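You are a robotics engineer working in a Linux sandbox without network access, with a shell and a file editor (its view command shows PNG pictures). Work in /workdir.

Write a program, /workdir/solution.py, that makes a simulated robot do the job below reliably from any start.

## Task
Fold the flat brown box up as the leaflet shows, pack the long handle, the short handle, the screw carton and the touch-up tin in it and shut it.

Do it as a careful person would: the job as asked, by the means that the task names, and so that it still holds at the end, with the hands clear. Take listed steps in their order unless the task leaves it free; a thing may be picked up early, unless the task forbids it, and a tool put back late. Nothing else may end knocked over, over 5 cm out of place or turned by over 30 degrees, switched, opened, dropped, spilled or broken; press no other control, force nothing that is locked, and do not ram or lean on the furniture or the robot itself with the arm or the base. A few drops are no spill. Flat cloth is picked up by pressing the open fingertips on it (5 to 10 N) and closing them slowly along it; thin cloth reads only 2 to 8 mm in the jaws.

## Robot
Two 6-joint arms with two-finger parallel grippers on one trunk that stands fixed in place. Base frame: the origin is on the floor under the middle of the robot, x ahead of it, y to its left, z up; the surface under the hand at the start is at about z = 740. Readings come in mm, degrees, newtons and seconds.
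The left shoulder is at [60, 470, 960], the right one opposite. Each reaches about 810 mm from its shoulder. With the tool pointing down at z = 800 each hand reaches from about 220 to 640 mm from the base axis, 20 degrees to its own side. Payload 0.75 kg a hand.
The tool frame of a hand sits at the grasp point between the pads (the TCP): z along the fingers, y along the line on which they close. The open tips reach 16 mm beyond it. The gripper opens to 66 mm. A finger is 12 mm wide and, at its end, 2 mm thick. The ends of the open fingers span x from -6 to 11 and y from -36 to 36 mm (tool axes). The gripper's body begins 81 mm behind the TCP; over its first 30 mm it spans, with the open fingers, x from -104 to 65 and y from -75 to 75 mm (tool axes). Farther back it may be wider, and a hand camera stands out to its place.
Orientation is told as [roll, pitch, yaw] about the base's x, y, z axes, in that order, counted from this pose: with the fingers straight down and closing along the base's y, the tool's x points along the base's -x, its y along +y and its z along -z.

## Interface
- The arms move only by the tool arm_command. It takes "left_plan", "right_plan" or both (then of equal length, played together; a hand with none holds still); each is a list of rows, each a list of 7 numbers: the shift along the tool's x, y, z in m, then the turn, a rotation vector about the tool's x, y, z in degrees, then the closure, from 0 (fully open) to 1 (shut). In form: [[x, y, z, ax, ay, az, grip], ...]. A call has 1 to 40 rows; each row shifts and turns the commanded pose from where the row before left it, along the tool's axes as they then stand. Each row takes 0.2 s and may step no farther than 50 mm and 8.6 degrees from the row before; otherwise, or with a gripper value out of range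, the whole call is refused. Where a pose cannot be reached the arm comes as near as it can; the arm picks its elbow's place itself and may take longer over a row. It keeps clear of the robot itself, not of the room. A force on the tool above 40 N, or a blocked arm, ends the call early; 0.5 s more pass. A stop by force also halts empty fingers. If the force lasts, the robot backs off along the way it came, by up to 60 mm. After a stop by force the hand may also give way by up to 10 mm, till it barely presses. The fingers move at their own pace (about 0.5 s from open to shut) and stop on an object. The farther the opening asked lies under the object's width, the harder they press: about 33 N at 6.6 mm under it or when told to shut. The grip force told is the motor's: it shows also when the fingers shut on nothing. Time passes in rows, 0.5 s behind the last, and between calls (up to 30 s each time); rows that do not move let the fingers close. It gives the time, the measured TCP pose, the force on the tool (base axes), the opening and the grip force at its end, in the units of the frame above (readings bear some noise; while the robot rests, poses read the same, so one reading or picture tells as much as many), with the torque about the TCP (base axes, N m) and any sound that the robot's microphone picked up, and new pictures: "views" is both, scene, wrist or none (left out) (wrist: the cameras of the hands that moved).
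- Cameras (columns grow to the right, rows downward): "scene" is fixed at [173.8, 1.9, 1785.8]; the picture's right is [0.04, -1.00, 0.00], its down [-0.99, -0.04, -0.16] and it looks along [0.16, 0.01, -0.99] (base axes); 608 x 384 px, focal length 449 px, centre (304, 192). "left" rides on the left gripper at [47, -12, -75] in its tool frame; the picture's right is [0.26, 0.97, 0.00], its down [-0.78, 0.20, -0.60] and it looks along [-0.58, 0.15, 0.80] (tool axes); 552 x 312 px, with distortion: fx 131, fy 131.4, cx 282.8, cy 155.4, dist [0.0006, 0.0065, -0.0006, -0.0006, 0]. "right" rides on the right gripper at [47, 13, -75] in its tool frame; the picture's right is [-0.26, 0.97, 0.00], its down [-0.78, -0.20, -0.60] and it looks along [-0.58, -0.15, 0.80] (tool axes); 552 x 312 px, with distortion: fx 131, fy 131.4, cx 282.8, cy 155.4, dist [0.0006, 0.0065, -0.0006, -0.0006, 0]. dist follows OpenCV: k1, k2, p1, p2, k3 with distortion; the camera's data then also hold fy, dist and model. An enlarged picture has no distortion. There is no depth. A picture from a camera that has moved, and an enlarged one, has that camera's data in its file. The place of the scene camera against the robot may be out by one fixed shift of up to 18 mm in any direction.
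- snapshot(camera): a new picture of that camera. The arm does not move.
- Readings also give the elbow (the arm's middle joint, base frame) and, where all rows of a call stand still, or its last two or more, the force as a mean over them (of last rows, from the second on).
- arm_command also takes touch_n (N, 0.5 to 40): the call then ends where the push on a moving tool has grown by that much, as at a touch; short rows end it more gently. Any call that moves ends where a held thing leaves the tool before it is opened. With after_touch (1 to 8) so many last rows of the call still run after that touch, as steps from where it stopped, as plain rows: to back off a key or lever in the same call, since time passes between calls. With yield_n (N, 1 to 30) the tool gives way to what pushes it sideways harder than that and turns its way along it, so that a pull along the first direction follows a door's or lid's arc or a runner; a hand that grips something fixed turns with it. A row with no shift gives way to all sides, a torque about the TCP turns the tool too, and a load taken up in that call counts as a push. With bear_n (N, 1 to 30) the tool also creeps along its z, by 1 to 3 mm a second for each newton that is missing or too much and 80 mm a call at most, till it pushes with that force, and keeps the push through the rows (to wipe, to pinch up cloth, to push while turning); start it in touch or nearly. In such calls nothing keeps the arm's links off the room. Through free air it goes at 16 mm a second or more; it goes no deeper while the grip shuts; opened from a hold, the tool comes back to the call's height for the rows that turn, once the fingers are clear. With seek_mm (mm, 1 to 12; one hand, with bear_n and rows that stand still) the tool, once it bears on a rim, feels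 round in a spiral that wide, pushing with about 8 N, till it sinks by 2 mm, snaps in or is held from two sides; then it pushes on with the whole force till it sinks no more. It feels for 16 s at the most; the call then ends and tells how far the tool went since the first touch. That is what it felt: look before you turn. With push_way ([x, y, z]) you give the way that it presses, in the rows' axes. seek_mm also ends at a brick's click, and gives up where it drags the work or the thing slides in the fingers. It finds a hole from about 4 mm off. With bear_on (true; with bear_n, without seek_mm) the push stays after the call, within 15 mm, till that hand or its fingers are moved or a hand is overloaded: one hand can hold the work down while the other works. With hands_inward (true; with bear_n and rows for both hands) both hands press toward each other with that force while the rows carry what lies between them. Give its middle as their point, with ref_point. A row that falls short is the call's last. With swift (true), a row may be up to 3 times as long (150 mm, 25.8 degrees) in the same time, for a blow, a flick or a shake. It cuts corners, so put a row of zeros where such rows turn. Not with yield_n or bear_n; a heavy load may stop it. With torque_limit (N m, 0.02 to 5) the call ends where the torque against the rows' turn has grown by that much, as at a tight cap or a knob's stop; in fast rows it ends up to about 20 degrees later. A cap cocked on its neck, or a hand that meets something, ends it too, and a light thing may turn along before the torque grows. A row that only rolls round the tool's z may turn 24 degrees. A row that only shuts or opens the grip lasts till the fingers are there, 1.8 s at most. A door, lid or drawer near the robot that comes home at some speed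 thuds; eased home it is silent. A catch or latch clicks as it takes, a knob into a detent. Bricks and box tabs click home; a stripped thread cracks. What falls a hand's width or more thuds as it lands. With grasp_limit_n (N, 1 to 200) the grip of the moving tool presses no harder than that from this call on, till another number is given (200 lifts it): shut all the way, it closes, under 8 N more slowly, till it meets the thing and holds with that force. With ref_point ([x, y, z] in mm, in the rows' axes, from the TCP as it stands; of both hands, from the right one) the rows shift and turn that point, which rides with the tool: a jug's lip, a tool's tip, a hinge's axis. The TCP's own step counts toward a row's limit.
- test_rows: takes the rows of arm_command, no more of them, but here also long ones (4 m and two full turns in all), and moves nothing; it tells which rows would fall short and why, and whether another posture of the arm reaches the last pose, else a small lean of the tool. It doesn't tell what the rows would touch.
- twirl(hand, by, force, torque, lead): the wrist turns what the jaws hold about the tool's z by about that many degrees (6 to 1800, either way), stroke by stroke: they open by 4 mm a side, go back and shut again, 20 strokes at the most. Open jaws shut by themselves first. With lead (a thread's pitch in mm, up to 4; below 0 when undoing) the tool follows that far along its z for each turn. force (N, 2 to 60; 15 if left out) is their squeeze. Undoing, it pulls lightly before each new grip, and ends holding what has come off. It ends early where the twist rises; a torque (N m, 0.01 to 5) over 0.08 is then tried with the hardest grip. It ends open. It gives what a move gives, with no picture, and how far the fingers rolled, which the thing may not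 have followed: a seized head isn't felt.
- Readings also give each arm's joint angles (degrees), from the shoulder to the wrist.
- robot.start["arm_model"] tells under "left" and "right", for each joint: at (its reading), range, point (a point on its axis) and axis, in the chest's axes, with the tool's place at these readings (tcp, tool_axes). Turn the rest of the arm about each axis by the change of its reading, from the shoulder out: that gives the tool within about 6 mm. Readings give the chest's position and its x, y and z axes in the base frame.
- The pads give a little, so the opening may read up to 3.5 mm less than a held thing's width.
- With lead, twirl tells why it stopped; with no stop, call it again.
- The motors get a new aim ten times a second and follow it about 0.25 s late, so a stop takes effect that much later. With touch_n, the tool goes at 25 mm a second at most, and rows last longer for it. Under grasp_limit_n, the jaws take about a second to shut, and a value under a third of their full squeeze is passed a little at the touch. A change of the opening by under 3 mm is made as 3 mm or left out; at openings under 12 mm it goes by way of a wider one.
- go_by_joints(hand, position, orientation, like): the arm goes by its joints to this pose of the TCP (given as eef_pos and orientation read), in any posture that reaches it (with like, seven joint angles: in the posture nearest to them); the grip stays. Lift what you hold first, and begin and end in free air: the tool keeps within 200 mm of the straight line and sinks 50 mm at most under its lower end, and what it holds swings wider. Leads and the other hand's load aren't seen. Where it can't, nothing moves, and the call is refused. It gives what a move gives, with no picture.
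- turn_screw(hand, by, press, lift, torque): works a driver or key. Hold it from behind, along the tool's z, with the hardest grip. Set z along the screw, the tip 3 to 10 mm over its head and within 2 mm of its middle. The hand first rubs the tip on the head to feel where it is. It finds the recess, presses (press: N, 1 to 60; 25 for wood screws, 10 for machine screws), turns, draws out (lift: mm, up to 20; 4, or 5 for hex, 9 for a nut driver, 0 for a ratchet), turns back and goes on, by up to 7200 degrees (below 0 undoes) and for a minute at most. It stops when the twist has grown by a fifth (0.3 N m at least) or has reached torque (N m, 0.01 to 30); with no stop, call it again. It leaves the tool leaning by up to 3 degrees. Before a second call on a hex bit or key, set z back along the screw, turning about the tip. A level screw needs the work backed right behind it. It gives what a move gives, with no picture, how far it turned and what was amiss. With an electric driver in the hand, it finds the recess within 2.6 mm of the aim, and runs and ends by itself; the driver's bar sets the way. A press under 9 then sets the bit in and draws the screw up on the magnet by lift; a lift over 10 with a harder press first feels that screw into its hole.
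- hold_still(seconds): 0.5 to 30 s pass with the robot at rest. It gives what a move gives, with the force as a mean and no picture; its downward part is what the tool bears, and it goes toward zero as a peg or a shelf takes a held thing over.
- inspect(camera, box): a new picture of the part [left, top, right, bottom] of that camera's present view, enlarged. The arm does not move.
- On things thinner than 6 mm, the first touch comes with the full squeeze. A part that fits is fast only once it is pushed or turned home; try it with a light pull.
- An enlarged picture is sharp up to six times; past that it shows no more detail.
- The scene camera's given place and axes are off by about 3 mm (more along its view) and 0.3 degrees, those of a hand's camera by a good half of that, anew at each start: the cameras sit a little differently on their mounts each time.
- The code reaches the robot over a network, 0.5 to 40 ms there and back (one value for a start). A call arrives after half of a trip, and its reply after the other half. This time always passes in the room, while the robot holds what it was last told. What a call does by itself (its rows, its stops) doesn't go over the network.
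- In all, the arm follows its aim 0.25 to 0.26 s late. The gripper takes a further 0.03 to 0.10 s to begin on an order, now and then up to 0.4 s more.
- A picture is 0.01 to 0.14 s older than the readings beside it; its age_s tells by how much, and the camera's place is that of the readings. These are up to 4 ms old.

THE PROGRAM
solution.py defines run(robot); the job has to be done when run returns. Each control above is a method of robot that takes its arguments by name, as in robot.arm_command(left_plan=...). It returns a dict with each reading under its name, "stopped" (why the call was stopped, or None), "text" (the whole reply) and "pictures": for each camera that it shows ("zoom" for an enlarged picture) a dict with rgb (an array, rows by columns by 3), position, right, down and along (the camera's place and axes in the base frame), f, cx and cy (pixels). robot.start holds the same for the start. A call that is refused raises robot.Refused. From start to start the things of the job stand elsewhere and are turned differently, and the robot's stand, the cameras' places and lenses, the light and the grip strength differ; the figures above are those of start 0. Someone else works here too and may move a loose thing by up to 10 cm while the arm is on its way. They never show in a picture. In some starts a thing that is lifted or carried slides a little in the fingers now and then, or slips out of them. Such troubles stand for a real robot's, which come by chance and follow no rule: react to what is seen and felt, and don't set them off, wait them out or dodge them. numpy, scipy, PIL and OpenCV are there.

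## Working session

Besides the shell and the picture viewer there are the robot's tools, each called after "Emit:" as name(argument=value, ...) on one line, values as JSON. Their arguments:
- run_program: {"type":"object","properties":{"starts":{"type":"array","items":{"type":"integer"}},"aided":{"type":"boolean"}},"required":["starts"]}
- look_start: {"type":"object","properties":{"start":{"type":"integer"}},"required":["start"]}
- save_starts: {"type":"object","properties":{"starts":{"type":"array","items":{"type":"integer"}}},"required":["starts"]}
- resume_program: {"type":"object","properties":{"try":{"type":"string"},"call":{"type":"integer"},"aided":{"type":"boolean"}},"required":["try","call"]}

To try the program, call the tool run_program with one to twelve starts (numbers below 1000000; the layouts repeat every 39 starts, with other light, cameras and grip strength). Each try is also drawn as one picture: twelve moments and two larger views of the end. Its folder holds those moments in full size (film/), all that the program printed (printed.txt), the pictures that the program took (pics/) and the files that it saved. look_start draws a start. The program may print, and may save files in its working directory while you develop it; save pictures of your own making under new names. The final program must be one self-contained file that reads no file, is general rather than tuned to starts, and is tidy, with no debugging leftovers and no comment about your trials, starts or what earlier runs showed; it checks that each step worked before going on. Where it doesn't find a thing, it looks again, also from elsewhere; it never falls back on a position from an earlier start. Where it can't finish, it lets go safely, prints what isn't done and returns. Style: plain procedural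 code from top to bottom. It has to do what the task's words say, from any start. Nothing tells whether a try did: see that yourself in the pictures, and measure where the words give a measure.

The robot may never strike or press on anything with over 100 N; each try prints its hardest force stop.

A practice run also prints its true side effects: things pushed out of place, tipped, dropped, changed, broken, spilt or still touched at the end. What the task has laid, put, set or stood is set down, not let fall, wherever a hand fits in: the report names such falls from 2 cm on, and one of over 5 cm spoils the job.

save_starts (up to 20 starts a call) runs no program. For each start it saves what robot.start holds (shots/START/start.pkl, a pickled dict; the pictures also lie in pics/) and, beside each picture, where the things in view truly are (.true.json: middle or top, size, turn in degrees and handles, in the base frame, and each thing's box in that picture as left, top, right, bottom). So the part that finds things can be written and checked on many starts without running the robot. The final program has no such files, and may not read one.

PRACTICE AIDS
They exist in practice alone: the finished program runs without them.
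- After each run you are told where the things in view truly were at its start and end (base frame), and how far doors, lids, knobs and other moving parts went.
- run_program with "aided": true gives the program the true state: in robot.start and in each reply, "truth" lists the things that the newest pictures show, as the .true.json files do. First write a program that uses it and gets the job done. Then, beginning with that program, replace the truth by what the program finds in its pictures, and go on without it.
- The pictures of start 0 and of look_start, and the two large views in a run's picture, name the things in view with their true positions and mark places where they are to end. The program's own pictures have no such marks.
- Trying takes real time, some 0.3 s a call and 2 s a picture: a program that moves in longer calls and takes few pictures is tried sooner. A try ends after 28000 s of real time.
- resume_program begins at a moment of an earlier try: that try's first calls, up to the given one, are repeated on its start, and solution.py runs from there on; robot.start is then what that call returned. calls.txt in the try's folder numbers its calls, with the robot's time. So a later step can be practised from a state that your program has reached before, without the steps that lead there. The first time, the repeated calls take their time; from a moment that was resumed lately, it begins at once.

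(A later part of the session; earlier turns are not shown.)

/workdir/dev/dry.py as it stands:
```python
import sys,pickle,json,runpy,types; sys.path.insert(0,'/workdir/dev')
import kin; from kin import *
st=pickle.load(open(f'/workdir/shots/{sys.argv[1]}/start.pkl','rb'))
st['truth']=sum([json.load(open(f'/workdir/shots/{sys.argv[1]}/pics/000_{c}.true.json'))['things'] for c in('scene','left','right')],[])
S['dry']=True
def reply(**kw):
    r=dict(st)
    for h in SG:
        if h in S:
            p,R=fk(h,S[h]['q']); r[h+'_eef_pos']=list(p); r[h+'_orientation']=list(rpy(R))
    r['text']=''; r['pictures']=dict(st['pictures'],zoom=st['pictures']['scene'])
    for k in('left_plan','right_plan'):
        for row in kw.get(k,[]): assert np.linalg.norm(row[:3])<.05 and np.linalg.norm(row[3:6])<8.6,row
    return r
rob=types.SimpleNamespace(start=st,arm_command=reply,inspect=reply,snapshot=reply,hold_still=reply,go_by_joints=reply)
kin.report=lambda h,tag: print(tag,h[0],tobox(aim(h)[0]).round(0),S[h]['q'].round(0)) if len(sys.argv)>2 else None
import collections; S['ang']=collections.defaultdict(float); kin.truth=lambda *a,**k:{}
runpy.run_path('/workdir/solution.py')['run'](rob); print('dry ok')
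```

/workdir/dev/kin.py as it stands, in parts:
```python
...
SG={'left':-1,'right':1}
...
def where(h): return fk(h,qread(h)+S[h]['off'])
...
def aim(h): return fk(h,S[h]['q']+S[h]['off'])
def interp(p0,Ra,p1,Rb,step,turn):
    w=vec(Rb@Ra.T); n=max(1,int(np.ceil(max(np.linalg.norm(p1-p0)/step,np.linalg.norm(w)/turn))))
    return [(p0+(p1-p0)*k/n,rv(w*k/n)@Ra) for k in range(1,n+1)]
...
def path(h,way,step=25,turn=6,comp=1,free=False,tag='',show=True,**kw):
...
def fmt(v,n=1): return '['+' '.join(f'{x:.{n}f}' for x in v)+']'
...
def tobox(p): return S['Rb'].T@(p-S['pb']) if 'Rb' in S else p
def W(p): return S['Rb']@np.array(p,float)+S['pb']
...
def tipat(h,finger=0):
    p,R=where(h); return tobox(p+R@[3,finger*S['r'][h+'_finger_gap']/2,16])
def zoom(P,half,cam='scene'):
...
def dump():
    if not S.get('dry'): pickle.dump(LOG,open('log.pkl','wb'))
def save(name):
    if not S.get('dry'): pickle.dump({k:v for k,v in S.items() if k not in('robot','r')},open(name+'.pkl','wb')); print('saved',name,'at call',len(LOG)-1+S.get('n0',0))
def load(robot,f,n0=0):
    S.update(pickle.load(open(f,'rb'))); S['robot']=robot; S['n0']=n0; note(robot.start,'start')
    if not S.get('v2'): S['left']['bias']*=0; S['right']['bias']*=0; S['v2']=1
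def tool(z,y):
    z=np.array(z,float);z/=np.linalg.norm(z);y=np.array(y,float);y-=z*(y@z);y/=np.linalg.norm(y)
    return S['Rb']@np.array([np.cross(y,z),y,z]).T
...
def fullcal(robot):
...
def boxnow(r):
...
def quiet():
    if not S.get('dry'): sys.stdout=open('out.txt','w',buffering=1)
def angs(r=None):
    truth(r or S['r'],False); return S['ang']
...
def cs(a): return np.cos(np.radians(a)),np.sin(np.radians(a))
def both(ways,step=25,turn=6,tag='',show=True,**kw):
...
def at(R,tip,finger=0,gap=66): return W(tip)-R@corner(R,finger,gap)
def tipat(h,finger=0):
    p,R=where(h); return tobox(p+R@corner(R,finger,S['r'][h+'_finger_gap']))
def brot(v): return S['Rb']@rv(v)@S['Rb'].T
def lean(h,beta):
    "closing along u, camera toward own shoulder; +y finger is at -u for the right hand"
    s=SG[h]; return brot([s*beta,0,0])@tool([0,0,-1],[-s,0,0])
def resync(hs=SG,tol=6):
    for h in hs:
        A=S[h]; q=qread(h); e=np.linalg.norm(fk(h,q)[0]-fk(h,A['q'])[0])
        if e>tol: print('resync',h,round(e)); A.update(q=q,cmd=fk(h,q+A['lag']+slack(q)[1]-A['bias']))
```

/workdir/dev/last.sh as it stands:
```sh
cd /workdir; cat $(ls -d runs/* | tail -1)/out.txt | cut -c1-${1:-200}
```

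```bash
cd /workdir
cat > solution.py <<'E'
import sys; sys.path.insert(0,'/workdir/dev')
from kin import *
def run(robot):
    quiet()
    if S.get('dry'): fullcal(robot)
    else: load(robot,'/workdir/runs/009_start3/cal.pkl',23)
    side={'left':1,'right':-1}; v=30
    def Rt(h,phi): return brot([0,-side[h]*phi,0])@lean(h,28)
    def line(t):
        a=angs(); r=S['r']
        print(t,*[a.get(k) for k in('sideR','sideL')],*[f"| {fmt(tipat(h,1))} e{fmt(tobox(where(h)[0])-tobox(aim(h)[0]),0)} {fmt(r[h+'_ft_force'],0)}" for h in SG])
    def Fo(h,n,a): c,k=cs(max(a-90,0)); return [-side[h]*n*c,0,-n*k]
    def T(h,a,du=0,dz=0):
        R=Rt(h,np.interp(a,[90,150],[3,-20])); c,s=cs(a); r=47.2-np.interp(a,[20,40,90],[10,14,14])
        p=[101.5+47.2*c+1.5*s,47.2*s+1.5-(47.2-r)] if a<90 else [101.5+r*c+1.5*s,r*s+1.5-1.5*c]
        return at(R,[side[h]*(p[0]+du),v-SG[h]*np.interp(a,[60,120],[0,10]),p[1]+dz],1,66),R
    def PB(B,dz): R=Rt(B,0); return at(R,[side[B]*110,v,3+dz],0,0),R
    A,B='left','right'; N=7
    def PA(th,du=0,dz=0):
        R=Rt(A,-5+th*.45); c,n=cs(th); L=250.2+du
        return at(R,[-101.5+L*c+1.5*n,v,1.5+L*n-1.5*c+dz],1,66),R
    def FA(th,n): c,k=cs(th); return [-(n*c+2*k*n/N),0,-n*k+2*c*n/N]
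    both({A:[(*PA(0,5,70),0),PA(0,5,8)],B:[(*PB(B,70),1),PB(B,8)]},step=15,show=False)
    both({A:[PA(0,5),(*PA(0,5),0,[0,0,-3]),(*PA(0),0,[-N,0,-2])],B:[PB(B,0),(*PB(B,0),1,[0,0,-16]),(*PB(B,0),1,[N*.7,0,-16])]},step=3,show=False); line('in')
    Ts=np.linspace(0,50,15)[1:]
    both({A:[(*PA(t),0,FA(t,N)) for t in Ts],B:[(*PB(B,0),1,[N*.7,0,-16]) for t in Ts]},step=10,show=False); line(50)
    Ts=np.linspace(50,25,7)[1:]
    both({A:[(*PA(t),0,FA(t,np.interp(t,[25,50],[1,N]))) for t in Ts]+[PA(25,15)]*2+[PA(10,15,30)],B:[(*PB(B,0),1,[np.interp(t,[25,50],[0,N*.7]),0,-np.interp(t,[25,50],[8,16])]) for t in Ts]+[(*PB(B,0),1,[0,0,-6]),PB(B,10),PB(B,50)]},step=15,show=False); line('back'); resync()
    boxnow(zoom(W([0,0,20]),200)); save('b1')
    A,B='right','left'
    both({A:[(*T(A,21,8,50),0),T(A,21,8)],B:[(*PB(B,60),1),PB(B,8)]},step=15,show=False)
    both({A:[T(A,21,4),T(A,21,2)],B:[PB(B,0),(*PB(B,0),1,[0,0,-16])]},step=3,show=False); line('in')
    n=6
    for a0,a in ((21,40),(40,60),(60,90)):
        r=both({A:[(*T(A,b),0,Fo(A,n,b)) for b in np.linspace(a0,a,6)],B:[(*PB(B,0),1,[-n*.6,0,-16])]*6},step=4,show=False)
        e=(tobox(where(A)[0])-tobox(aim(A)[0]))@[-1,0,0]; line(f'{a} n={n:.0f} e={e:.1f}'); n=np.clip(n+.6*e,0,15)
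    def G(th):
        c,s=cs(th); R=Rt(A,3); return at(R,[101.5-203*c,v,1.5+203*s+22],0,0),R
    both({A:[(*G(0),1)],B:[(*PB(B,0),1,[0,0,-16])]},step=4,show=False); line('grip')
    Ts=np.linspace(0,50,11)[1:]
    both({A:[(*G(t),1) for t in Ts],B:[(*PB(B,0),1,[0,0,-16])]*10},step=12,show=False); line('up'); zoom(W([0,0,80]),200)
    both({A:[(*G(t),1) for t in Ts[-2::-1]]+[G(0)],B:[(*PB(B,np.interp(t,[0,20],[8,0])),1,[0,0,-np.interp(t,[15,40],[0,16])]) for t in Ts[-2::-1]]+[PB(B,30)]},step=12,show=False); line('down')
    both({A:[(*T(A,55),0),T(A,55),T(A,55)],B:[(*T(B,21,8,50),0),T(B,21,8,15),T(B,21,8)]},step=10,show=False); line('open')
    n=6; sched=((21,40),(40,60),(60,90),(90,120),(120,150),(150,178))
    for a0,a in sched:
        r=both({h:[(*T(h,max(b,55 if h==A else 0)),0,Fo(h,n,b)) for b in np.linspace(a0,a,5)] for h in SG},step=4,show=False)
        c,s=cs(max(a-90,0)); e=np.mean([(tobox(where(h)[0])-tobox(aim(h)[0]))@[side[h]*c,0,s] for h in SG]); line(f'{a} n={n:.0f} e={e:.1f}')
        n=np.clip(n+.6*e,0,16)
        if r['stopped']: break
    zoom(W([0,0,20]),200)
    both({h:[(*T(h,b,3,3),) for b in np.arange(165,70,-15)]+[T(h,75,8,60)] for h in SG},step=8); resync()
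    boxnow(zoom(W([0,0,20]),200)); save('sides')
    dump()
E
python3 dev/dry.py 3 | tail -1
```

```text
dry ok
```

Emit:
resume_program(try="009_start3", call=23, aided=true)

```text
start 3: the program ran to its end; ended at 121 s after 24 calls; force stops 0; side effects: none; picture: runs/035_start3/film.png
truly, at the start (base frame, mm): flat brown box middle [390.0, 8.0, 741.0], turned -2.0 degrees; long handle middle [390.0, -291.0, 748.0], turned 86.0 degrees; flat brown box inside top [390.0, 10.0, 743.0], turned -2.0 degrees; short handle middle [464.0, -269.0, 748.0], turned -97.0 degrees; screw carton middle [571.0, -197.0, 750.0], turned -23.0 degrees; touch-up tin middle [543.0, -325.0, 751.0], turned 74.0 degrees; flat brown box left side middle [264.0, 12.0, 741.0], turned to 0.0 degrees (shut 90.0, open 0.0); flat brown box left front ear middle [260.0, -105.0, 741.0], turned to -0.0 degrees (shut 90.0, open 0.0); flat brown box left back ear middle [268.0, 127.0, 741.0], turned to 0.0 degrees (shut 90.0, open 0.0); flat brown box front wall middle [386.0, -108.0, 741.0], turned to -0.0 degrees (shut 90.0, open 0.0); flat brown box wall top middle [385.0, -135.0, 741.0], turned to -0.0 degrees (shut 90.0, open 0.0); flat brown box back wall middle [393.0, 124.0, 741.0], turned to -0.0 degrees (shut 90.0, open 0.0); flat brown box inner wall middle [384.0, -162.0, 741.0], turned to 0.0 degrees (shut 90.0, open 0.0); flat brown box right side middle [515.0, 4.0, 741.0], turned to 0.0 degrees (shut 90.0, open 0.0); flat brown box left lid wing middle [281.0, 241.0, 741.0], turned to 0.0 degrees (shut 90.0, open 0.0); flat brown box right front ear middle [511.0, -113.0, 741.0], turned to -0.0 degrees (shut 90.0, open 0.0)
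truly, at the end (base frame, mm): flat brown box middle [451.0, 7.0, 741.0], turned 1.0 degrees; long handle middle [390.0, -291.0, 748.0], turned 86.0 degrees; flat brown box inside top [451.0, 9.0, 743.0], turned 1.0 degrees; short handle middle [464.0, -269.0, 748.0], turned -97.0 degrees; screw carton middle [574.0, -199.0, 750.0], turned -24.0 degrees; touch-up tin middle [543.0, -325.0, 751.0], turned 74.0 degrees; flat brown box left side middle [333.0, 4.0, 759.0], turned to 48.1 degrees (shut 90.0, open 0.0); flat brown box left back ear middle [331.0, 120.0, 760.0], turned to 1.1 degrees (shut 90.0, open 0.0); flat brown box back wall middle [448.0, 123.0, 742.0], turned to 1.1 degrees (shut 90.0, open 0.0); flat brown box right side middle [576.0, 10.0, 747.0], turned to 13.6 degrees (shut 90.0, open 0.0); flat brown box right back ear middle [573.0, 125.0, 747.0], turned to 0.6 degrees (shut 90.0, open 0.0); flat brown box left front ear middle [336.0, -113.0, 759.0], turned to 0.0 degrees (shut 90.0, open 0.0); flat brown box front wall middle [453.0, -109.0, 742.0], turned to 0.3 degrees (shut 90.0, open 0.0); flat brown box right front ear middle [578.0, -108.0, 747.0], turned to 0.0 degrees (shut 90.0, open 0.0); flat brown box wall top middle [454.0, -136.0, 742.0], turned to -0.0 degrees (shut 90.0, open 0.0); flat brown box lid middle [446.0, 233.0, 742.0], turned to -1.3 degrees (shut 90.0, open 0.0)
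truly, parts that move: flat brown box left side turns from 90 (shut) to 0 (open) degrees: 0 at the start, 0 to 91.6 on the way, 48.1 at the end; flat brown box left front ear turns from 90 (shut) to 0 (open) degrees: -0 at the start, -0 to -0 on the way, 0 at the end; flat brown box left back ear turns from 90 (shut) to 0 (open) degrees: 0 at the start, 0 to 3.6 on the way, 1.1 at the end; flat brown box front wall turns from 90 (shut) to 0 (open) degrees: -0 at the start, -0 to 1.7 on the way, 0.3 at the end; flat brown box wall top turns from 90 (shut) to 0 (open) degrees: -0 at the start, -0 to -0 on the way, -0 at the end; flat brown box back wall turns from 90 (shut) to 0 (open) degrees: -0 at the start, -0 to 17.7 on the way, 1.1 at the end; flat brown box inner wall turns from 90 (shut) to 0 (open) degrees: 0 at the start, 0 to 0 on the way, 0 at the end; flat brown box right side turns from 90 (shut) to 0 (open) degrees: 0 at the start, 0 to 44.1 on the way, 13.6 at the end
```

```bash
sh /workdir/dev/last.sh 220
```

```text
in -0.0 0.2 | [153.3 29.5 2.0] e[4 -0 1] [27 -12 -5] | [-113.6 28.7 1.5] e[-3 -1 -2] [-9 -0 22]
50 10.6 48.3 | [61.5 29.8 194.5] e[1 0 2] [14 -6 4] | [-111.6 28.9 1.9] e[-2 -1 -1] [-7 1 20]
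back 1.2 15.5 | [160.3 31.2 76.9] e[0 1 1] [-12 8 2] | [-112.9 30.0 53.1] e[-3 -0 0] [-2 -1 -5]
   box [391.5   8.  740. ] -2.22 res 0.8
saved b1 at call 28
in -0.0 15.5 | [110.2 29.4 4.4] e[0 -0 1] [2 0 27] | [-148.5 29.3 8.9] e[-0 -1 1] [-6 -8 4]
40 n=6 e=4.3 -0.0 28.0 | [110.2 29.5 4.5] e[0 -0 2] [-0 4 24] | [-143.1 29.2 18.3] e[-4 -1 0] [-11 -3 -2]
60 n=9 e=-7.1 -0.0 68.2 | [110.5 29.6 4.4] e[0 -0 1] [13 -4 27] | [-119.3 31.1 38.4] e[7 0 10] [-9 -1 -1]
90 n=4 e=-2.4 1.5 89.7 | [110.6 29.3 4.4] e[0 -1 1] [-2 4 22] | [-100.5 27.1 46.1] e[2 1 12] [-10 -6 2]
grip -0.0 91.6 | [110.7 29.2 4.0] e[1 -1 1] [7 -6 24] | [-99.8 32.3 34.1] e[2 2 11] [6 7 1]
up 44.1 50.2 | [111.6 28.6 4.6] e[2 -1 2] [3 -3 23] | [-38.3 30.2 176.4] e[-8 0 -3] [-14 -15 -3]
down 18.3 91.5 | [110.2 31.8 30.8] e[0 2 -2] [2 -2 -4] | [-101.4 32.8 34.2] e[1 3 11] [1 -2 11]
open 9.8 49.5 | [155.5 31.6 10.0] e[1 1 2] [-5 4 4] | [-130.0 28.0 26.3] e[-0 -2 0] [-5 -8 3]
40 n=6 e=-13.0 13.5 50.8 | [126.3 21.5 12.0] e[-12 -8 -5] [12 -9 -4] | [-115.8 26.2 27.8] e[14 -5 2] [-2 -4 1]
60 n=0 e=0.1 13.5 49.5 | [125.7 29.8 27.9] e[-1 -0 -1] [12 -9 -4] | [-127.3 27.9 28.1] e[-1 -2 -0] [-6 -9 2]
90 n=0 e=0.2 13.5 49.5 | [102.3 33.7 33.5] e[-1 -1 -1] [10 -8 -5] | [-104.0 23.4 35.4] e[-1 -2 1] [-7 -10 2]
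120 n=0 e=0.8 13.6 48.1 | [86.2 40.3 31.3] e[-0 0 0] [-10 7 2] | [-87.8 19.8 31.5] e[-2 -0 0] [6 9 -5]
150 n=1 e=0.6 13.6 48.1 | [72.9 39.8 18.2] e[-1 -0 -1] [-11 7 3] | [-73.6 20.0 22.5] e[-0 -0 3] [4 8 -1]
178 n=1 e=0.6 13.6 48.1 | [67.7 39.4 4.9] e[-1 -1 1] [1 0 6] | [-68.6 19.4 4.7] e[-0 -1 0] [-2 -3 4]
46  l tip[91.5 33.2 91.0] e[1.3 0.6 -0.3] F[0 -1 -5] o[-2 -1 -5] g66.0/0 M[-0.1 -0.1 0.1] sideL=48.1 sideR=13.6 bearR=0.6 bearL=1.1 back=1.1 front=0.3 wingR=6.9 wingL=1.4 lid=-1.3 box[451 7 741 1 0]
46  r tip[-91.4 26.6 91.1] e[-1.0 -0.8 -0.3] F[-2 -1 -5] o[0 -1 -5] g66.0/0 M[0.2 -0.1 -0.1] 
   box [450.9   6.7 740. ] 1.26 res 0.6
saved sides at call 47
```

```bash
cd /workdir
cat > dev/steps.py <<'E'
from kin import *
side={'left':1,'right':-1}
def line(t,*names):
    a=angs(); r=S['r']
    print(t,*[a.get(k) for k in names],*[f"| {fmt(tobox(where(h)[0]),0)} e{fmt(tobox(where(h)[0])-tobox(aim(h)[0]),0)} {fmt(r[h+'_ft_force'],0)} g{r[h+'_finger_gap']:.0f}" for h in SG],r['stopped'] or '',*[l for l in r['text'].split('\n') if 'sound' in l or 'heard' in l])
def look(c=(0,40,20),half=230):
    resync(); boxnow(zoom(W(c),half))
    if not S.get('dry'): print('   ',' '.join(f'{k}={v:.0f}' for k,v in S['ang'].items() if abs(v)>1.5))
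def go(ways,step=25,turn=6,**kw): return both(ways,step=step,turn=turn,show=False,**kw)
def Rt(h,phi,beta=28): return brot([0,-side[h]*phi,0])@lean(h,beta)
def Rv(h,tilt,back=0):
    "closing along v, camera toward the robot, body tilted toward own side"
    return brot([SG[h]*tilt,0,0])@brot([0,-back,0])@tool([0,0,-1],[0,1,0])
def grip(gap): return 1-gap/66
def err(h): return tobox(where(h)[0])-tobox(aim(h)[0])
def pair(H,L,v,names,beta=28):
    def PB(B,dz,F=None): R=Rt(B,0,beta); return at(R,[side[B]*(H+8.5),v,3+dz],0,0),R,1,F
    def T(h,a,du=0,dz=0,n=0):
        R=Rt(h,np.interp(a,[90,150],[2,-20]),beta); c,s=cs(a); o=np.interp(a,[18,45,90],[8,8,12]); r=L-o
        p=[H+L*c+1.5*s,L*s+1.5-1.5*c-o] if a<90 else [H+r*c+1.5*s,r*s+1.5-1.5*c]
        c,k=cs(max(a-90,0))
        return at(R,[side[h]*(p[0]+du),v,max(p[1],5)+dz],1,66),R,0,[-side[h]*n*c,0,-n*k]
    def push(A,anchor):
        n=8
        for a0,a in ((16,40),(40,65),(65,100),(100,140),(140,178)):
            B=[h for h in SG if h!=A][0]; c,s=cs(max(a-90,0))
            r=go({A:[T(A,b,n=n) for b in np.linspace(a0,a,6)],B:[anchor(n*cs(max(b-90,0))[0]) for b in np.linspace(a0,a,6)]},step=4)
            e=err(A)@[side[A]*c,0,s]; line(f'{a} n={n:.0f} e={e:.1f}',*names); n=np.clip(n+.6*e,3,14)
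        go({A:[T(A,180,n=10)]*12,B:[anchor(0)]*12}); line('flat',*names)
        go({A:[T(A,b) for b in np.linspace(165,85,6)],B:[anchor(0)]*6},step=8); line('rel',*names)
    A,B='left','right'; N=7
    def PA(th,du=0,dz=0,n=0):
        R=Rt(A,-5+th*.45); c,s=cs(th); D=2*H+L+du
        return at(R,[-H+D*c+1.5*s,v,1.5+D*s-1.5*c+dz],1,66),R,0,[-n*(c+2*s/N),0,n*(2*c/N-s)]
    go({A:[PA(0,5,70),PA(0,5,8)],B:[PB(B,70),PB(B,8)]},step=15)
    go({A:[PA(0,5),(*PA(0,5)[:3],[0,0,-3]),(*PA(0)[:3],[-N,0,-2])],B:[PB(B,0),PB(B,0,[0,0,-16]),PB(B,0,[N*.7,0,-16])]},step=3); line('in',*names)
    Ts=[*np.linspace(0,51,15)[1:],*[51]*10]
    go({A:[PA(t,n=N) for t in Ts],B:[PB(B,0,[N*.7,0,-16]) for t in Ts]},step=10); line(51,*names)
    Ts=np.linspace(50,25,7)[1:]
    go({A:[PA(t,n=np.interp(t,[25,50],[1,N])) for t in Ts]+[PA(25,15)]*2+[PA(10,15,30)],B:[PB(B,0,[np.interp(t,[25,50],[0,N*.7]),0,-np.interp(t,[25,50],[8,16])]) for t in Ts]+[PB(B,0,[0,0,-6]),PB(B,10),PB(B,50)]},step=15)
    look()
    A,B='right','left'
    go({A:[T(A,16,9,50),T(A,16,9,8)],B:[PB(B,60),PB(B,8)]},step=15)
    go({A:[T(A,16,9),T(A,16,9),T(A,16,2)],B:[PB(B,0),PB(B,0,[0,0,-16]),PB(B,0,[0,0,-16])]},step=3); line('in',*names)
    push(A,lambda n:PB(B,0,[-.6*n,0,-16]))
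    def G(th,F=None):
        c,s=cs(th); R=Rt(A,2,beta); return at(R,[H-2*H*c,v,1.5+2*H*s+18],0,0),R,1,F
    go({A:[G(0)],B:[PB(B,0,[0,0,-16])]},step=4); line('grip',*names)
    Ts=[*np.linspace(0,56,12)[1:]]
    go({A:[G(t) for t in Ts+[56]*10],B:[PB(B,0,[0,0,-16])]*21},step=12); line('up',*names)
    go({A:[G(t) for t in Ts[-2::-1]]+[G(0),G(0,[0,0,-8])],B:[PB(B,np.interp(t,[0,20],[8,0]),[0,0,-np.interp(t,[15,40],[0,16])]) for t in Ts[-2::-1]]+[PB(B,30),T(B,16,9,50)]},step=12)
    look()
    go({B:[T(B,16,9,8)]},step=10); go({B:[T(B,16,9),T(B,16,2)]},step=3); line('in',*names)
    p,R=aim(A); push(B,lambda n:(p,R,1,[.8*n,0,-8]))
    go({A:[(p,R,.5),(p+[0,0,60],R,.5)],B:[T(B,85,20),T(B,85,20,60)]},step=10)
    look()
def ears():
    for A,B,e in (('right','left',-1),('left','right',1)):
        for s in (-1,1):
            RB=Rv(B,30); RA=lean(A,22); name=('fear' if e<0 else 'bear')+('L' if s<0 else 'R')
            def hold(dz,P=0): return at(RB,[-s*25,e*15,3+dz],0,0),RB,1,[0,0,-P]
            def E(a,dz=0,n=0):
                c,k=cs(a); r=33; w=10
                p=np.array([s*(101.5+1.5-r*k+w*c),e*(88.5+r*c+w*k),45+dz])
                return W(p)+RA[:,2]*(17/-RA[2,2]-16)-RA[:,0]*3,RA,1,[-s*c*n,-e*k*n,0]
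            go({A:[E(-18,45),E(-18,45),E(-18)],B:[hold(70),hold(8),hold(3)]},step=15)
            go({B:[hold(0),hold(0,18)]},step=3)
            for a0,a in ((-18,90),(90,170)):
                As=np.linspace(a0,a,10)[1:]
                go({A:[E(b,n=3*(b>0)) for b in As],B:[hold(0,18)]*9},step=6); line(a,name)
            go({A:[E(175,n=4)]*8+[E(b) for b in (160,140,120,100)]+[E(100,45)],B:[hold(0,18)]*12+[hold(0,18)]},step=8)
            go({B:[hold(0),hold(70)]},step=15)
            look()
def scoop():
    A,B='right','left'; RB=Rv(B,30); N=11; names=('front','top','inner')
    def hold(dz,P=0,n=0): return at(RB,[0,-5,3+dz],0,0),RB,1,[0,-n,-P]
    def PA(th,du=0,dz=0,n=0):
        R=Rv(A,12-th*.4); c,s=cs(th); D=100.3+du
        return at(R,[0,-91.5-D*c-1.5*s,1.5+D*s-1.5*c+dz],-1,66),R,0,[0,n*(c+3*s/N),n*(3*c/N-s)]
    go({A:[PA(0,6,70),PA(0,6,8)],B:[hold(70),hold(8)]},step=15)
    go({A:[PA(0,6),(*PA(0,6)[:3],[0,0,-3]),(*PA(0)[:3],[0,N,-2])],B:[hold(0),hold(0,18),hold(0,18,.6*N)]},step=3); line('in',*names)
    for t0,t1 in ((0,25),(25,55)):
        Ts=np.linspace(t0,t1,8)[1:]
        go({A:[PA(t,n=N) for t in Ts],B:[hold(0,18,.6*N*cs(t)[0]) for t in Ts]},step=5); line(t1,*names)
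    Ts=np.linspace(55,25,6)
    go({A:[PA(t,n=np.interp(t,[25,55],[2,N])) for t in Ts]+[PA(22,15),PA(15,25,30)],B:[hold(0,18)]*6+[hold(0,8),hold(30)]},step=8)
    look()
E
cat > solution.py <<'E'
import sys; sys.path.insert(0,'/workdir/dev')
from steps import *
def run(robot):
    quiet()
    if S.get('dry'): fullcal(robot)
    else: load(robot,'/workdir/runs/009_start3/cal.pkl',23)
    pair(101.5,47.2,30,('sideR','sideL')); save('sides')
    ears(); save('ears')
    scoop(); save('scoop')
    dump()
E
python3 dev/dry.py 3 | tail -1
```

```text
dry ok
```

Emit:
resume_program(try="009_start3", call=23, aided=true)

```text
start 3: the program ran to its end; ended at 238 s after 63 calls; force stops 0; side effects: none; picture: runs/036_start3/film.png
truly, at the start (base frame, mm): flat brown box middle [390.0, 8.0, 741.0], turned -2.0 degrees; long handle middle [390.0, -291.0, 748.0], turned 86.0 degrees; flat brown box inside top [390.0, 10.0, 743.0], turned -2.0 degrees; short handle middle [464.0, -269.0, 748.0], turned -97.0 degrees; screw carton middle [571.0, -197.0, 750.0], turned -23.0 degrees; touch-up tin middle [543.0, -325.0, 751.0], turned 74.0 degrees; flat brown box left side middle [264.0, 12.0, 741.0], turned to 0.0 degrees (shut 90.0, open 0.0); flat brown box left front ear middle [260.0, -105.0, 741.0], turned to -0.0 degrees (shut 90.0, open 0.0); flat brown box left back ear middle [268.0, 127.0, 741.0], turned to 0.0 degrees (shut 90.0, open 0.0); flat brown box front wall middle [386.0, -108.0, 741.0], turned to -0.0 degrees (shut 90.0, open 0.0); flat brown box wall top middle [385.0, -135.0, 741.0], turned to -0.0 degrees (shut 90.0, open 0.0); flat brown box back wall middle [393.0, 124.0, 741.0], turned to -0.0 degrees (shut 90.0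, open 0.0); flat brown box inner wall middle [384.0, -162.0, 741.0], turned to 0.0 degrees (shut 90.0, open 0.0); flat brown box right side middle [515.0, 4.0, 741.0], turned to 0.0 degrees (shut 90.0, open 0.0); flat brown box left lid wing middle [281.0, 241.0, 741.0], turned to 0.0 degrees (shut 90.0, open 0.0); flat brown box right front ear middle [511.0, -113.0, 741.0], turned to -0.0 degrees (shut 90.0, open 0.0)
truly, at the end (base frame, mm): flat brown box middle [390.0, 9.0, 742.0], turned -6.0 degrees; long handle middle [390.0, -291.0, 748.0], turned 86.0 degrees; flat brown box inside top [390.0, 11.0, 743.0], turned -6.0 degrees; short handle middle [464.0, -269.0, 748.0], turned -97.0 degrees; screw carton middle [571.0, -197.0, 750.0], turned -23.0 degrees; touch-up tin middle [543.0, -325.0, 751.0], turned 74.0 degrees; flat brown box inner wall middle [372.0, -160.0, 746.0], turned to -1.1 degrees (shut 90.0, open 0.0); flat brown box wall top middle [375.0, -133.0, 742.0], turned to 9.0 degrees (shut 90.0, open 0.0); flat brown box right side middle [493.0, -2.0, 766.0], turned to 84.2 degrees (shut 90.0, open 0.0); flat brown box front wall middle [378.0, -106.0, 742.0], turned to 0.4 degrees (shut 90.0, open 0.0); flat brown box left side middle [287.0, 20.0, 766.0], turned to 84.1 degrees (shut 90.0, open 0.0); flat brown box back wall middle [402.0, 124.0, 742.0], turned to 0.4 degrees (shut 90.0, open 0.0); flat brown box right front ear middle [481.0, -119.0, 765.0], turned to -1.3 degrees (shut 90.0, open 0.0); flat brown box left front ear middle [273.0, -96.0, 765.0], turned to -1.7 degrees (shut 90.0, open 0.0); flat brown box right back ear middle [507.0, 112.0, 765.0], turned to -1.7 degrees (shut 90.0, open 0.0); flat brown box left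 back ear middle [298.0, 135.0, 765.0], turned to -1.4 degrees (shut 90.0, open 0.0)
truly, parts that move: flat brown box left side turns from 90 (shut) to 0 (open) degrees: 0 at the start, 0 to 148.9 on the way, 84.1 at the end; flat brown box left front ear turns from 90 (shut) to 0 (open) degrees: -0 at the start, -28.7 to 11.4 on the way, -1.7 at the end; flat brown box left back ear turns from 90 (shut) to 0 (open) degrees: 0 at the start, -28.9 to 0.5 on the way, -1.4 at the end; flat brown box front wall turns from 90 (shut) to 0 (open) degrees: -0 at the start, -5.3 to 1.2 on the way, 0.4 at the end; flat brown box wall top turns from 90 (shut) to 0 (open) degrees: -0 at the start, -0.2 to 9 on the way, 9 at the end; flat brown box back wall turns from 90 (shut) to 0 (open) degrees: -0 at the start, -4.2 to 17.8 on the way, 0.4 at the end; flat brown box inner wall turns from 90 (shut) to 0 (open) degrees: 0 at the start, -1.1 to 2.8 on the way, -1.1 at the end; flat brown box right side turns from 90 (shut) to 0 (open) degrees: 0 at the start, -0.4 to 147.3 on the way, 84.2 at the end
```

```bash
sh /workdir/dev/last.sh 170
```

```text
in -0.0 0.2 | [122 30 22] e[4 -0 1] [27 -12 -5] g66 | [-113 28 19] e[-3 -1 -2] [-9 -0 22] g0 
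51 -0.4 4.2 | [9 26 196] e[-12 -4 -6] [5 -4 0] g66 | [-111 28 20] e[-1 -1 -1] [-9 -1 22] g0 
   box [393.4   5.9 740. ] -2.89 res 1.2
    sideL=11
in -0.0 11.0 | [109 30 22] e[-1 -1 1] [-4 3 24] g0 | [-116 29 22] e[-1 -0 0] [-6 -9 4] g66 
40 n=8 e=-0.4 -0.0 38.0 | [110 30 22] e[-0 -0 1] [8 -1 25] g0 | [-105 29 42] e[0 -1 2] [-11 -2 -4] g66 
65 n=8 e=-6.4 -0.0 72.0 | [110 30 22] e[-0 -0 1] [-4 7 25] g0 | [-83 29 58] e[6 -1 7] [-9 -3 -1] g66 
100 n=4 e=-0.1 -0.0 96.6 | [110 30 22] e[-0 -1 1] [-3 3 24] g0 | [-65 29 54] e[-0 -0 -1] [2 9 -1] g66 
140 n=4 e=2.3 -0.0 132.0 | [110 30 22] e[-0 -1 1] [-4 3 22] g0 | [-51 30 53] e[-2 0 1] [3 9 0] g66 
178 n=5 e=17.0 0.0 143.5 | [112 31 22] e[2 1 1] [-8 6 21] g0 | [-45 36 50] e[-4 7 17] [-12 -18 25] g66 
flat 0.0 148.9 | [112 31 22] e[2 1 1] [5 -3 25] g0 | [-44 36 47] e[-2 7 14] [-6 -7 24] g65 
rel 0.0 84.2 | [112 31 22] e[2 1 1] [4 -3 26] g0 | [-73 29 54] e[0 -0 1] [-6 -8 2] g66 
grip 0.0 91.7 | [112 31 22] e[2 1 1] [4 -2 24] g0 | [-95 30 41] e[6 0 4] [5 3 10] g2 
up 46.7 50.0 | [114 32 23] e[4 1 2] [7 -3 23] g0 | [-26 29 189] e[-15 -1 -16] [-20 -18 -8] g2 
   box [392.2  12.7 740. ] -3.04 res 1.0
    sideL=92 sideR=21 bearL=-11 back=3 fearL=-11 wingR=5
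in 21.1 91.7 | [117 30 23] e[1 -0 2] [13 -9 -4] g66 | [-99 23 42] e[0 0 4] [0 -4 20] g2 
40 n=8 e=0.4 45.5 93.3 | [105 31 41] e[0 0 1] [18 -6 -3] g66 | [-99 23 42] e[1 1 4] [-8 -1 16] g2 
65 n=8 e=-0.0 69.1 93.7 | [89 30 51] e[-0 -1 1] [14 -5 -2] g66 | [-98 23 42] e[1 1 4] [-9 -3 14] g2 
100 n=8 e=-4.4 112.0 94.9 | [60 26 56] e[-5 -4 0] [-4 6 3] g66 | [-98 23 42] e[2 0 4] [-10 -2 15] g2 
140 n=6 e=3.6 137.2 93.0 | [53 28 53] e[4 -2 2] [-1 3 5] g66 | [-98 23 42] e[1 1 4] [-4 -2 18] g2 
178 n=8 e=18.2 143.6 92.4 | [53 29 51] e[11 -2 18] [3 1 23] g66 | [-98 23 42] e[1 1 4] [1 -1 19] g2 
flat 147.3 92.1 | [52 29 48] e[11 -2 15] [4 -2 22] g65 | [-99 23 42] e[1 1 4] [1 0 19] g2 
rel 88.6 92.0 | [73 31 54] e[-0 1 0] [11 -7 -4] g66 | [-99 23 42] e[0 1 4] [1 0 18] g2 
   box [392.   12.9 740. ] -3.28 res 0.6
    sideL=84 sideR=84 bearR=-9 bearL=-11 back=2 fearL=-11 fearR=-8
saved sides at call 52
90 11.4 | [29 -9 20] e[1 -2 3] [4 -0 33] g0 | [-87 -94 44] e[-17 1 -0] [-20 -16 10] g0 
170 0.1 | [30 -8 18] e[2 -1 1] [3 -2 29] g0 | [-94 -53 44] e[-6 2 0] [-5 -9 3] g0 
   box [394.5  13.4 740. ] -2.99 res 0.8
    sideL=84 sideR=84 bearR=-9 bearL=-11 back=2 fearR=-8
90 13.4 | [-22 -8 20] e[-0 -1 3] [-1 5 36] g0 | [90 -109 50] e[20 -14 6] [6 -11 2] g0 
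170 12.0 | [-22 -8 19] e[-0 -1 2] [-0 1 25] g0 | [103 -64 54] e[15 -10 10] [-9 -13 5] g0 
   box [392.4  11.  740. ] -4.34 res 0.7
    sideL=84 sideR=84 bearR=-9 bearL=-11 back=2
90 -0.9 | [-74 90 47] e[-4 -5 3] [-9 7 5] g0 | [27 6 15] e[-1 -1 -2] [2 1 25] g0 
170 -1.9 | [-93 52 43] e[-6 -2 -1] [1 -3 2] g0 | [27 6 15] e[-1 -1 -2] [2 -1 26] g0 
   box [393.4  10.4 740. ] -4.45 res 1.2
    sideL=84 sideR=84 bearR=-9 fearL=-2
90 15.6 | [88 107 53] e[18 12 9] [10 8 -3] g0 | [-25 7 17] e[-3 -0 0] [0 -3 29] g0 
170 15.1 | [111 82 49] e[23 28 5] [-7 21 6] g0 | [-21 3 15] e[1 -4 -1] [0 -6 26] g0 
   box [390.4   7.6 740. ] -6.04 res 0.7
    sideL=84 sideR=84 bearR=-2 fearL=-2
saved ears at call 80
in 0.9 0.6 1.2 | [4 2 18] e[1 -1 2] [1 11 28] g0 | [-2 -163 23] e[-5 -1 0] [-8 -19 3] g66 
25 0.4 9.0 -1.1 | [4 2 18] e[1 -1 2] [2 8 26] g0 | [-6 -138 66] e[-9 13 6] [-7 -8 1] g66 
55 0.4 9.0 -1.1 | [4 2 18] e[1 -1 1] [-3 6 28] g0 | [-8 -108 87] e[-11 7 -5] [-8 -12 1] g66 
   box [390.   9. 740.] -6.17 res 0.3
    sideL=84 sideR=84 bearR=-2 fearL=-2 top=9
saved scoop at call 86
```

```bash
cd /workdir
python3 - <<'E'
import re
s=open('dev/steps.py').read()
a=s.index('def ears'); b=s.index('def scoop')
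s=s[:a]+'''def ears():
    for A,B,e in (('right','left',-1),('left','right',1)):
        for s in (-1,1):
            RB=Rv(B,30); RA=brot([0,5*s,0])@lean(A,22); name=('fear' if e<0 else 'bear')+('L' if s<0 else 'R')
            def hold(dz,P=0): return at(RB,[-s*35,e*5,3+dz],0,0),RB,1,[0,0,-P]
            def E(a,dz=0,n=0):
                c,k=cs(a); r=np.interp(a,[80,120],[38,42]); w=np.interp(a,[0,90,130,170],[2,7,8,10])
                p=np.array([s*(102-r*k+w*c),e*(88.5+r*c+w*k),np.interp(a,[80,120],[10,30])+dz])
                return W(p)-RA@[3,s*side[A]*33,16],RA,0,[-s*c*n,-e*k*n,0]
            go({A:[E(-28,70),E(-28,45),E(-28)],B:[hold(70),hold(8),hold(3)]},step=15)
            go({B:[hold(0),hold(0,18)]},step=3)
            for a0,a in ((-28,45),(45,90),(90,130),(130,165)):
                As=np.linspace(a0,a,6)[1:]
                go({A:[E(b,n=3*(b>0)) for b in As],B:[hold(0,18)]*5},step=6); line(a,name,'side'+name[-1])
            go({A:[E(168,n=3)]*8+[E(b) for b in (150,130,110)]+[E(100,45)],B:[hold(0,18)]*12},step=8)
            go({B:[hold(0),hold(70)]},step=15)
            look()
'''+s[b:]
open('dev/steps.py','w').write(s)
E
cat > solution.py <<'E'
import sys; sys.path.insert(0,'/workdir/dev')
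from steps import *
def run(robot):
    quiet()
    if S.get('dry'): fullcal(robot)
    else: load(robot,'/workdir/runs/036_start3/sides.pkl',52)
    ears(); save('ears')
    scoop(); save('scoop')
    dump()
E
python3 dev/dry.py 3 | tail -1
```

```text
dry ok
```

Emit:
resume_program(try="036_start3", call=52, aided=true)

```text
start 3: the program ran to its end; ended at 241 s after 42 calls; force stops 0; side effects: none; picture: runs/037_start3/film.png
truly, at the start (base frame, mm): flat brown box middle [390.0, 8.0, 741.0], turned -2.0 degrees; long handle middle [390.0, -291.0, 748.0], turned 86.0 degrees; flat brown box inside top [390.0, 10.0, 743.0], turned -2.0 degrees; short handle middle [464.0, -269.0, 748.0], turned -97.0 degrees; screw carton middle [571.0, -197.0, 750.0], turned -23.0 degrees; touch-up tin middle [543.0, -325.0, 751.0], turned 74.0 degrees; flat brown box left side middle [264.0, 12.0, 741.0], turned to 0.0 degrees (shut 90.0, open 0.0); flat brown box left front ear middle [260.0, -105.0, 741.0], turned to -0.0 degrees (shut 90.0, open 0.0); flat brown box left back ear middle [268.0, 127.0, 741.0], turned to 0.0 degrees (shut 90.0, open 0.0); flat brown box front wall middle [386.0, -108.0, 741.0], turned to -0.0 degrees (shut 90.0, open 0.0); flat brown box wall top middle [385.0, -135.0, 741.0], turned to -0.0 degrees (shut 90.0, open 0.0); flat brown box back wall middle [393.0, 124.0, 741.0], turned to -0.0 degrees (shut 90.0, open 0.0); flat brown box inner wall middle [384.0, -162.0, 741.0], turned to 0.0 degrees (shut 90.0, open 0.0); flat brown box right side middle [515.0, 4.0, 741.0], turned to 0.0 degrees (shut 90.0, open 0.0); flat brown box left lid wing middle [281.0, 241.0, 741.0], turned to 0.0 degrees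 (shut 90.0, open 0.0); flat brown box right front ear middle [511.0, -113.0, 741.0], turned to -0.0 degrees (shut 90.0, open 0.0)
truly, at the end (base frame, mm): flat brown box middle [373.0, 29.0, 742.0], turned -11.0 degrees; long handle middle [390.0, -291.0, 748.0], turned 86.0 degrees; flat brown box inside top [373.0, 30.0, 743.0], turned -11.0 degrees; short handle middle [464.0, -269.0, 748.0], turned -97.0 degrees; screw carton middle [571.0, -197.0, 750.0], turned -23.0 degrees; touch-up tin middle [543.0, -325.0, 751.0], turned 74.0 degrees; flat brown box inner wall middle [340.0, -138.0, 744.0], turned to 1.1 degrees (shut 90.0, open 0.0); flat brown box wall top middle [345.0, -112.0, 742.0], turned to 1.3 degrees (shut 90.0, open 0.0); flat brown box front wall middle [350.0, -85.0, 742.0], turned to 0.8 degrees (shut 90.0, open 0.0); flat brown box left side middle [266.0, 50.0, 765.0], turned to 72.8 degrees (shut 90.0, open 0.0); flat brown box back wall middle [395.0, 142.0, 742.0], turned to 1.9 degrees (shut 90.0, open 0.0); flat brown box left back ear middle [308.0, 131.0, 772.0], turned to 90.2 degrees (shut 90.0, open 0.0); flat brown box right side middle [489.0, 6.0, 758.0], turned to 44.1 degrees (shut 90.0, open 0.0); flat brown box left front ear middle [276.0, -43.0, 773.0], turned to 88.7 degrees (shut 90.0, open 0.0); flat brown box right front ear middle [452.0, -81.0, 779.0], turned to 80.7 degrees (shut 90.0, open 0.0); flat brown box right back ear middle [512.0, 119.0, 757.0], turned to -4.2 degrees (shut 90.0, open 0.0)
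truly, parts that move: flat brown box left side turns from 90 (shut) to 0 (open) degrees: 0 at the start, 0 to 148.9 on the way, 72.8 at the end; flat brown box left front ear turns from 90 (shut) to 0 (open) degrees: -0 at the start, -28.7 to 161.7 on the way, 88.7 at the end; flat brown box left back ear turns from 90 (shut) to 0 (open) degrees: 0 at the start, -28.9 to 164.6 on the way, 90.2 at the end; flat brown box front wall turns from 90 (shut) to 0 (open) degrees: -0 at the start, -0 to 1.2 on the way, 0.8 at the end; flat brown box wall top turns from 90 (shut) to 0 (open) degrees: -0 at the start, -0.1 to 1.3 on the way, 1.3 at the end; flat brown box back wall turns from 90 (shut) to 0 (open) degrees: -0 at the start, -0 to 17.8 on the way, 1.9 at the end; flat brown box inner wall turns from 90 (shut) to 0 (open) degrees: 0 at the start, 0 to 1.1 on the way, 1.1 at the end; flat brown box right side turns from 90 (shut) to 0 (open) degrees: 0 at the start, -0.4 to 147.3 on the way, 44.1 at the end
```

```bash
sh /workdir/dev/last.sh 170
```

```text
45 49.4 84.2 | [38 2 18] e[0 -1 1] [-3 3 28] g0 | [-47 -121 32] e[0 1 3] [-7 -6 3] g64 
90 94.4 83.9 | [38 2 18] e[0 -1 1] [-3 3 29] g0 | [-33 -96 36] e[-2 2 2] [-7 -8 3] g64 
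130 133.9 78.9 | [38 2 18] e[0 -1 1] [-2 4 28] g0 | [-38 -69 50] e[-5 2 1] [-5 -8 2] g64 
165 161.7 76.8 | [38 2 18] e[0 -1 1] [-2 4 28] g0 | [-55 -52 48] e[-5 1 -0] [-5 -9 3] g64 
   box [392.4  12.  740. ] -3.28 res 0.6
    sideL=76 sideR=84 bearR=-9 bearL=-11 back=2 fearL=89 fearR=-8
45 57.2 84.2 | [-32 2 18] e[0 -1 1] [2 -4 29] g0 | [44 -118 30] e[-3 4 1] [10 6 -4] g64 
90 94.4 84.0 | [-32 2 18] e[0 -1 1] [3 -4 29] g0 | [29 -95 37] e[-3 3 3] [-2 -3 -4] g64 
130 124.1 77.5 | [-32 2 18] e[0 -1 1] [2 -4 28] g0 | [34 -70 52] e[1 1 3] [-9 -9 2] g64 
165 147.6 69.9 | [-32 2 18] e[0 -1 1] [2 -4 27] g0 | [54 -56 52] e[4 -2 3] [-11 -9 3] g64 
   box [393.1  11.8 740. ] -3.23 res 0.7
    sideL=76 sideR=70 bearR=-9 bearL=-11 back=2 fearL=89 fearR=81
45 51.4 81.4 | [-44 121 31] e[3 -1 2] [-7 5 2] g66 | [37 -3 15] e[-1 -0 -2] [3 2 27] g0 
90 94.4 81.4 | [-32 97 35] e[-0 -2 1] [-6 6 3] g66 | [37 -3 15] e[-1 -0 -2] [4 2 28] g0 
130 135.6 77.7 | [-37 68 49] e[-4 -3 0] [-5 7 2] g66 | [37 -3 15] e[-1 -0 -2] [4 2 27] g0 
165 164.6 75.0 | [-55 52 45] e[-5 -2 -3] [3 -3 1] g66 | [37 -3 15] e[-1 -0 -2] [4 2 26] g0 
   box [393.   11.8 740. ] -3.23 res 0.7
    sideL=73 sideR=70 bearR=-9 bearL=90 back=2 fearL=89 fearR=81
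45 -4.0 43.4 | [42 117 29] e[-5 -5 -0] [9 -6 -4] g66 | [-33 -3 15] e[-1 0 -2] [4 3 25] g0 
90 -4.1 43.5 | [30 95 35] e[-2 -4 1] [1 1 -4] g66 | [-33 -3 15] e[-1 0 -2] [4 4 24] g0 
130 -4.1 43.5 | [34 70 51] e[1 -1 3] [-8 7 2] g66 | [-33 -3 15] e[-1 -0 -2] [2 4 24] g0 
165 -4.1 43.5 | [54 57 51] e[4 3 2] [-8 6 2] g66 | [-33 -3 15] e[-1 -0 -2] [3 3 25] g0 
   box [372.5  27.8 740. ] -10.95 res 0.8
    sideL=73 sideR=44 bearR=-4 bearL=90 back=2 fearL=89 fearR=81 lid=-2
saved ears at call 88
in 0.3 -0.1 -0.0 | [4 3 18] e[1 -0 1] [-1 11 26] g0 | [-0 -164 23] e[-3 -1 0] [-10 -19 2] g66 
25 0.8 1.3 1.1 | [4 3 18] e[1 -0 1] [0 9 25] g0 | [-3 -141 65] e[-6 10 5] [-7 -9 2] g66 
55 0.8 1.3 1.1 | [4 2 18] e[1 -1 1] [4 1 27] g0 | [-5 -111 88] e[-8 4 -5] [-6 -11 1] g66 
   box [372.6  28.6 740. ] -11.09 res 1.0
    sideL=73 sideR=44 bearR=-4 bearL=90 back=2 fearL=89 fearR=81 lid=-2
saved scoop at call 94
```

```bash
cd /workdir
python3 - <<'E'
s=open('dev/steps.py').read()
a=s.index('def ears')
s=s[:a]+'''def ears():
    for A,B,e in (('right','left',-1),('left','right',1)):
        for s in (-1,1):
            RB=Rv(B,30); name=('fear' if e<0 else 'bear')+('L' if s<0 else 'R')
            def hold(dz,P=0): return at(RB,[-s*35,-e*25,3+dz],0,0),RB,1,[0,0,-P]
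            def E(a,dz=0,n=0):
                RA=brot([0,s*np.interp(a,[60,140],[5,-16]),0])@lean(A,25); gap=np.interp(a,[20,80],[50,0])
                c,k=cs(a); r=40; w=np.interp(a,[0,90,150],[2,7,6])
                p=np.array([s*(102-r*k+w*c),e*(88.5+r*c+w*k),np.interp(a,[0,90],[10,14])+dz])
                return W(p)-RA@[3,s*side[A]*gap/2,16],RA,grip(gap),[-s*c*n,-e*k*n,0]
            go({A:[E(-30,70),E(-30,45),E(-30)],B:[hold(70),hold(8),hold(3)]},step=15)
            go({B:[hold(0),hold(0,18)]},step=3)
            for a0,a in ((-30,90),(90,148)):
                As=np.linspace(a0,a,10)[1:]
                go({A:[E(b,n=2*(b>0)) for b in As],B:[hold(0,18)]*9},step=6); line(a,name,'side'+name[-1])
            go({A:[E(148,n=2)]*8+[E(b) for b in (130,110,90,75)]+[E(75,50)],B:[hold(0,18)]*13},step=8)
            go({B:[hold(0),hold(70)]},step=15)
            look()
def frontbook():
    A,B='left','right'; RB=Rv(B,30); names=('front','top','inner','back','sideL')
    def PB(dz,P=0): return at(RB,[0,-101,3+dz],0,0),RB,1,[0,0,-P]
    def G(th,gap=0,dz=0):
        R=Rt(A,3,36-.75*th); c,s=cs(th); r,z=130,18
        return W([-104,-91.5+r*c-z*s,1.5+r*s+z*c+dz])-R@[3,0,16],R,grip(gap)
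    go({A:[G(0,44,70),G(0,44,35),G(0,44)],B:[PB(70),PB(8),PB(0)]},step=15)
    go({A:[G(0,44),G(0),G(0)],B:[PB(0,16)]*3},step=15); line('grip',*names)
    Ts=[*np.linspace(0,58,12)[1:]]
    go({A:[G(t) for t in Ts+[58]*8],B:[PB(0,16)]*19},step=12); line('up',*names); zoom(W([0,0,80]),200)
    go({A:[G(t) for t in Ts[-2::-1]]+[G(0),G(0,40),G(0,40,70)],B:[PB(np.interp(t,[0,25],[12,0]),np.interp(t,[20,40],[0,16])) for t in Ts[-2::-1]]+[PB(20),PB(60),PB(70)]},step=12)
    look()
def roll(a0=20):
    A,B='right','left'; RB=Rv(B,30); names=('front','top','inner','sideL','sideR','fearL','fearR')
    def hold(dz,P=0,n=0): return at(RB,[0,35,3+dz],0,0),RB,1,[0,-n,-P]
    def P(v,z,tilt,gap,F=None):
        R=Rv(A,tilt); return W([0,v,z])-R@[3,gap/2,16],R,grip(gap),F
    def up(a,du=0,dz=0,n=0):
        c,s=cs(a); return P(-91.5-100.3*c-1.5*s-2-du,100.3*s+1.5-1.5*c-10+dz,np.interp(a,[20,90],[22,12]),44,[0,n,0])
    def over(psi,n=0):
        c,s=cs(psi); v=np.interp(psi,[-90,0],[-91.5,-85.2])+36*c+np.interp(psi,[-90,0,90],[-3.5,0,1.5]); z=np.interp(psi,[-90,0],[55.8,49.5])-36*s+1.5*c
        return P(v,z,np.interp(psi,[-90,0],[12,0]),44 if psi<0 else min(44,v+93),[0,-n*min(s,0),-n*c])
    go({A:[up(a0,10,60),up(a0,10,10),up(a0,10)],B:[hold(70),hold(8),hold(3)]},step=15)
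    go({A:[up(a0,8),up(a0,3)],B:[hold(0),hold(0,20)]},step=3)
    for b0,b in ((a0,55),(55,90)):
        go({A:[up(a,n=4) for a in np.linspace(b0,b,6)],B:[hold(0,20,2)]*6},step=6); line(b,*names)
    for b0,b in ((-90,-45),(-45,0),(0,30),(30,60),(60,90)):
        go({A:[over(a,6) for a in np.linspace(b0,b,6)],B:[hold(0,20)]*6},step=5); line(b,*names)
        if b in (0,60): zoom(W([0,-60,30]),130)
    p,R=aim(A); go({A:[(p,R,1)]*5}); line('pinch',*names)
    go({A:[(p,R,grip(36))]*3+[(p+[0,0,70],R)],B:[hold(0,10)]*3+[hold(70)]}); line('open',*names)
    look()
'''
open('dev/steps.py','w').write(s)
E
cat > solution.py <<'E'
import sys; sys.path.insert(0,'/workdir/dev')
from steps import *
def run(robot):
    quiet()
    if S.get('dry'): fullcal(robot)
    else: load(robot,'/workdir/runs/036_start3/sides.pkl',52)
    ears(); save('ears')
    frontbook(); save('fb')
    roll(); save('roll')
    dump()
E
python3 dev/dry.py 3 | tail -1
```

```text
dry ok
```

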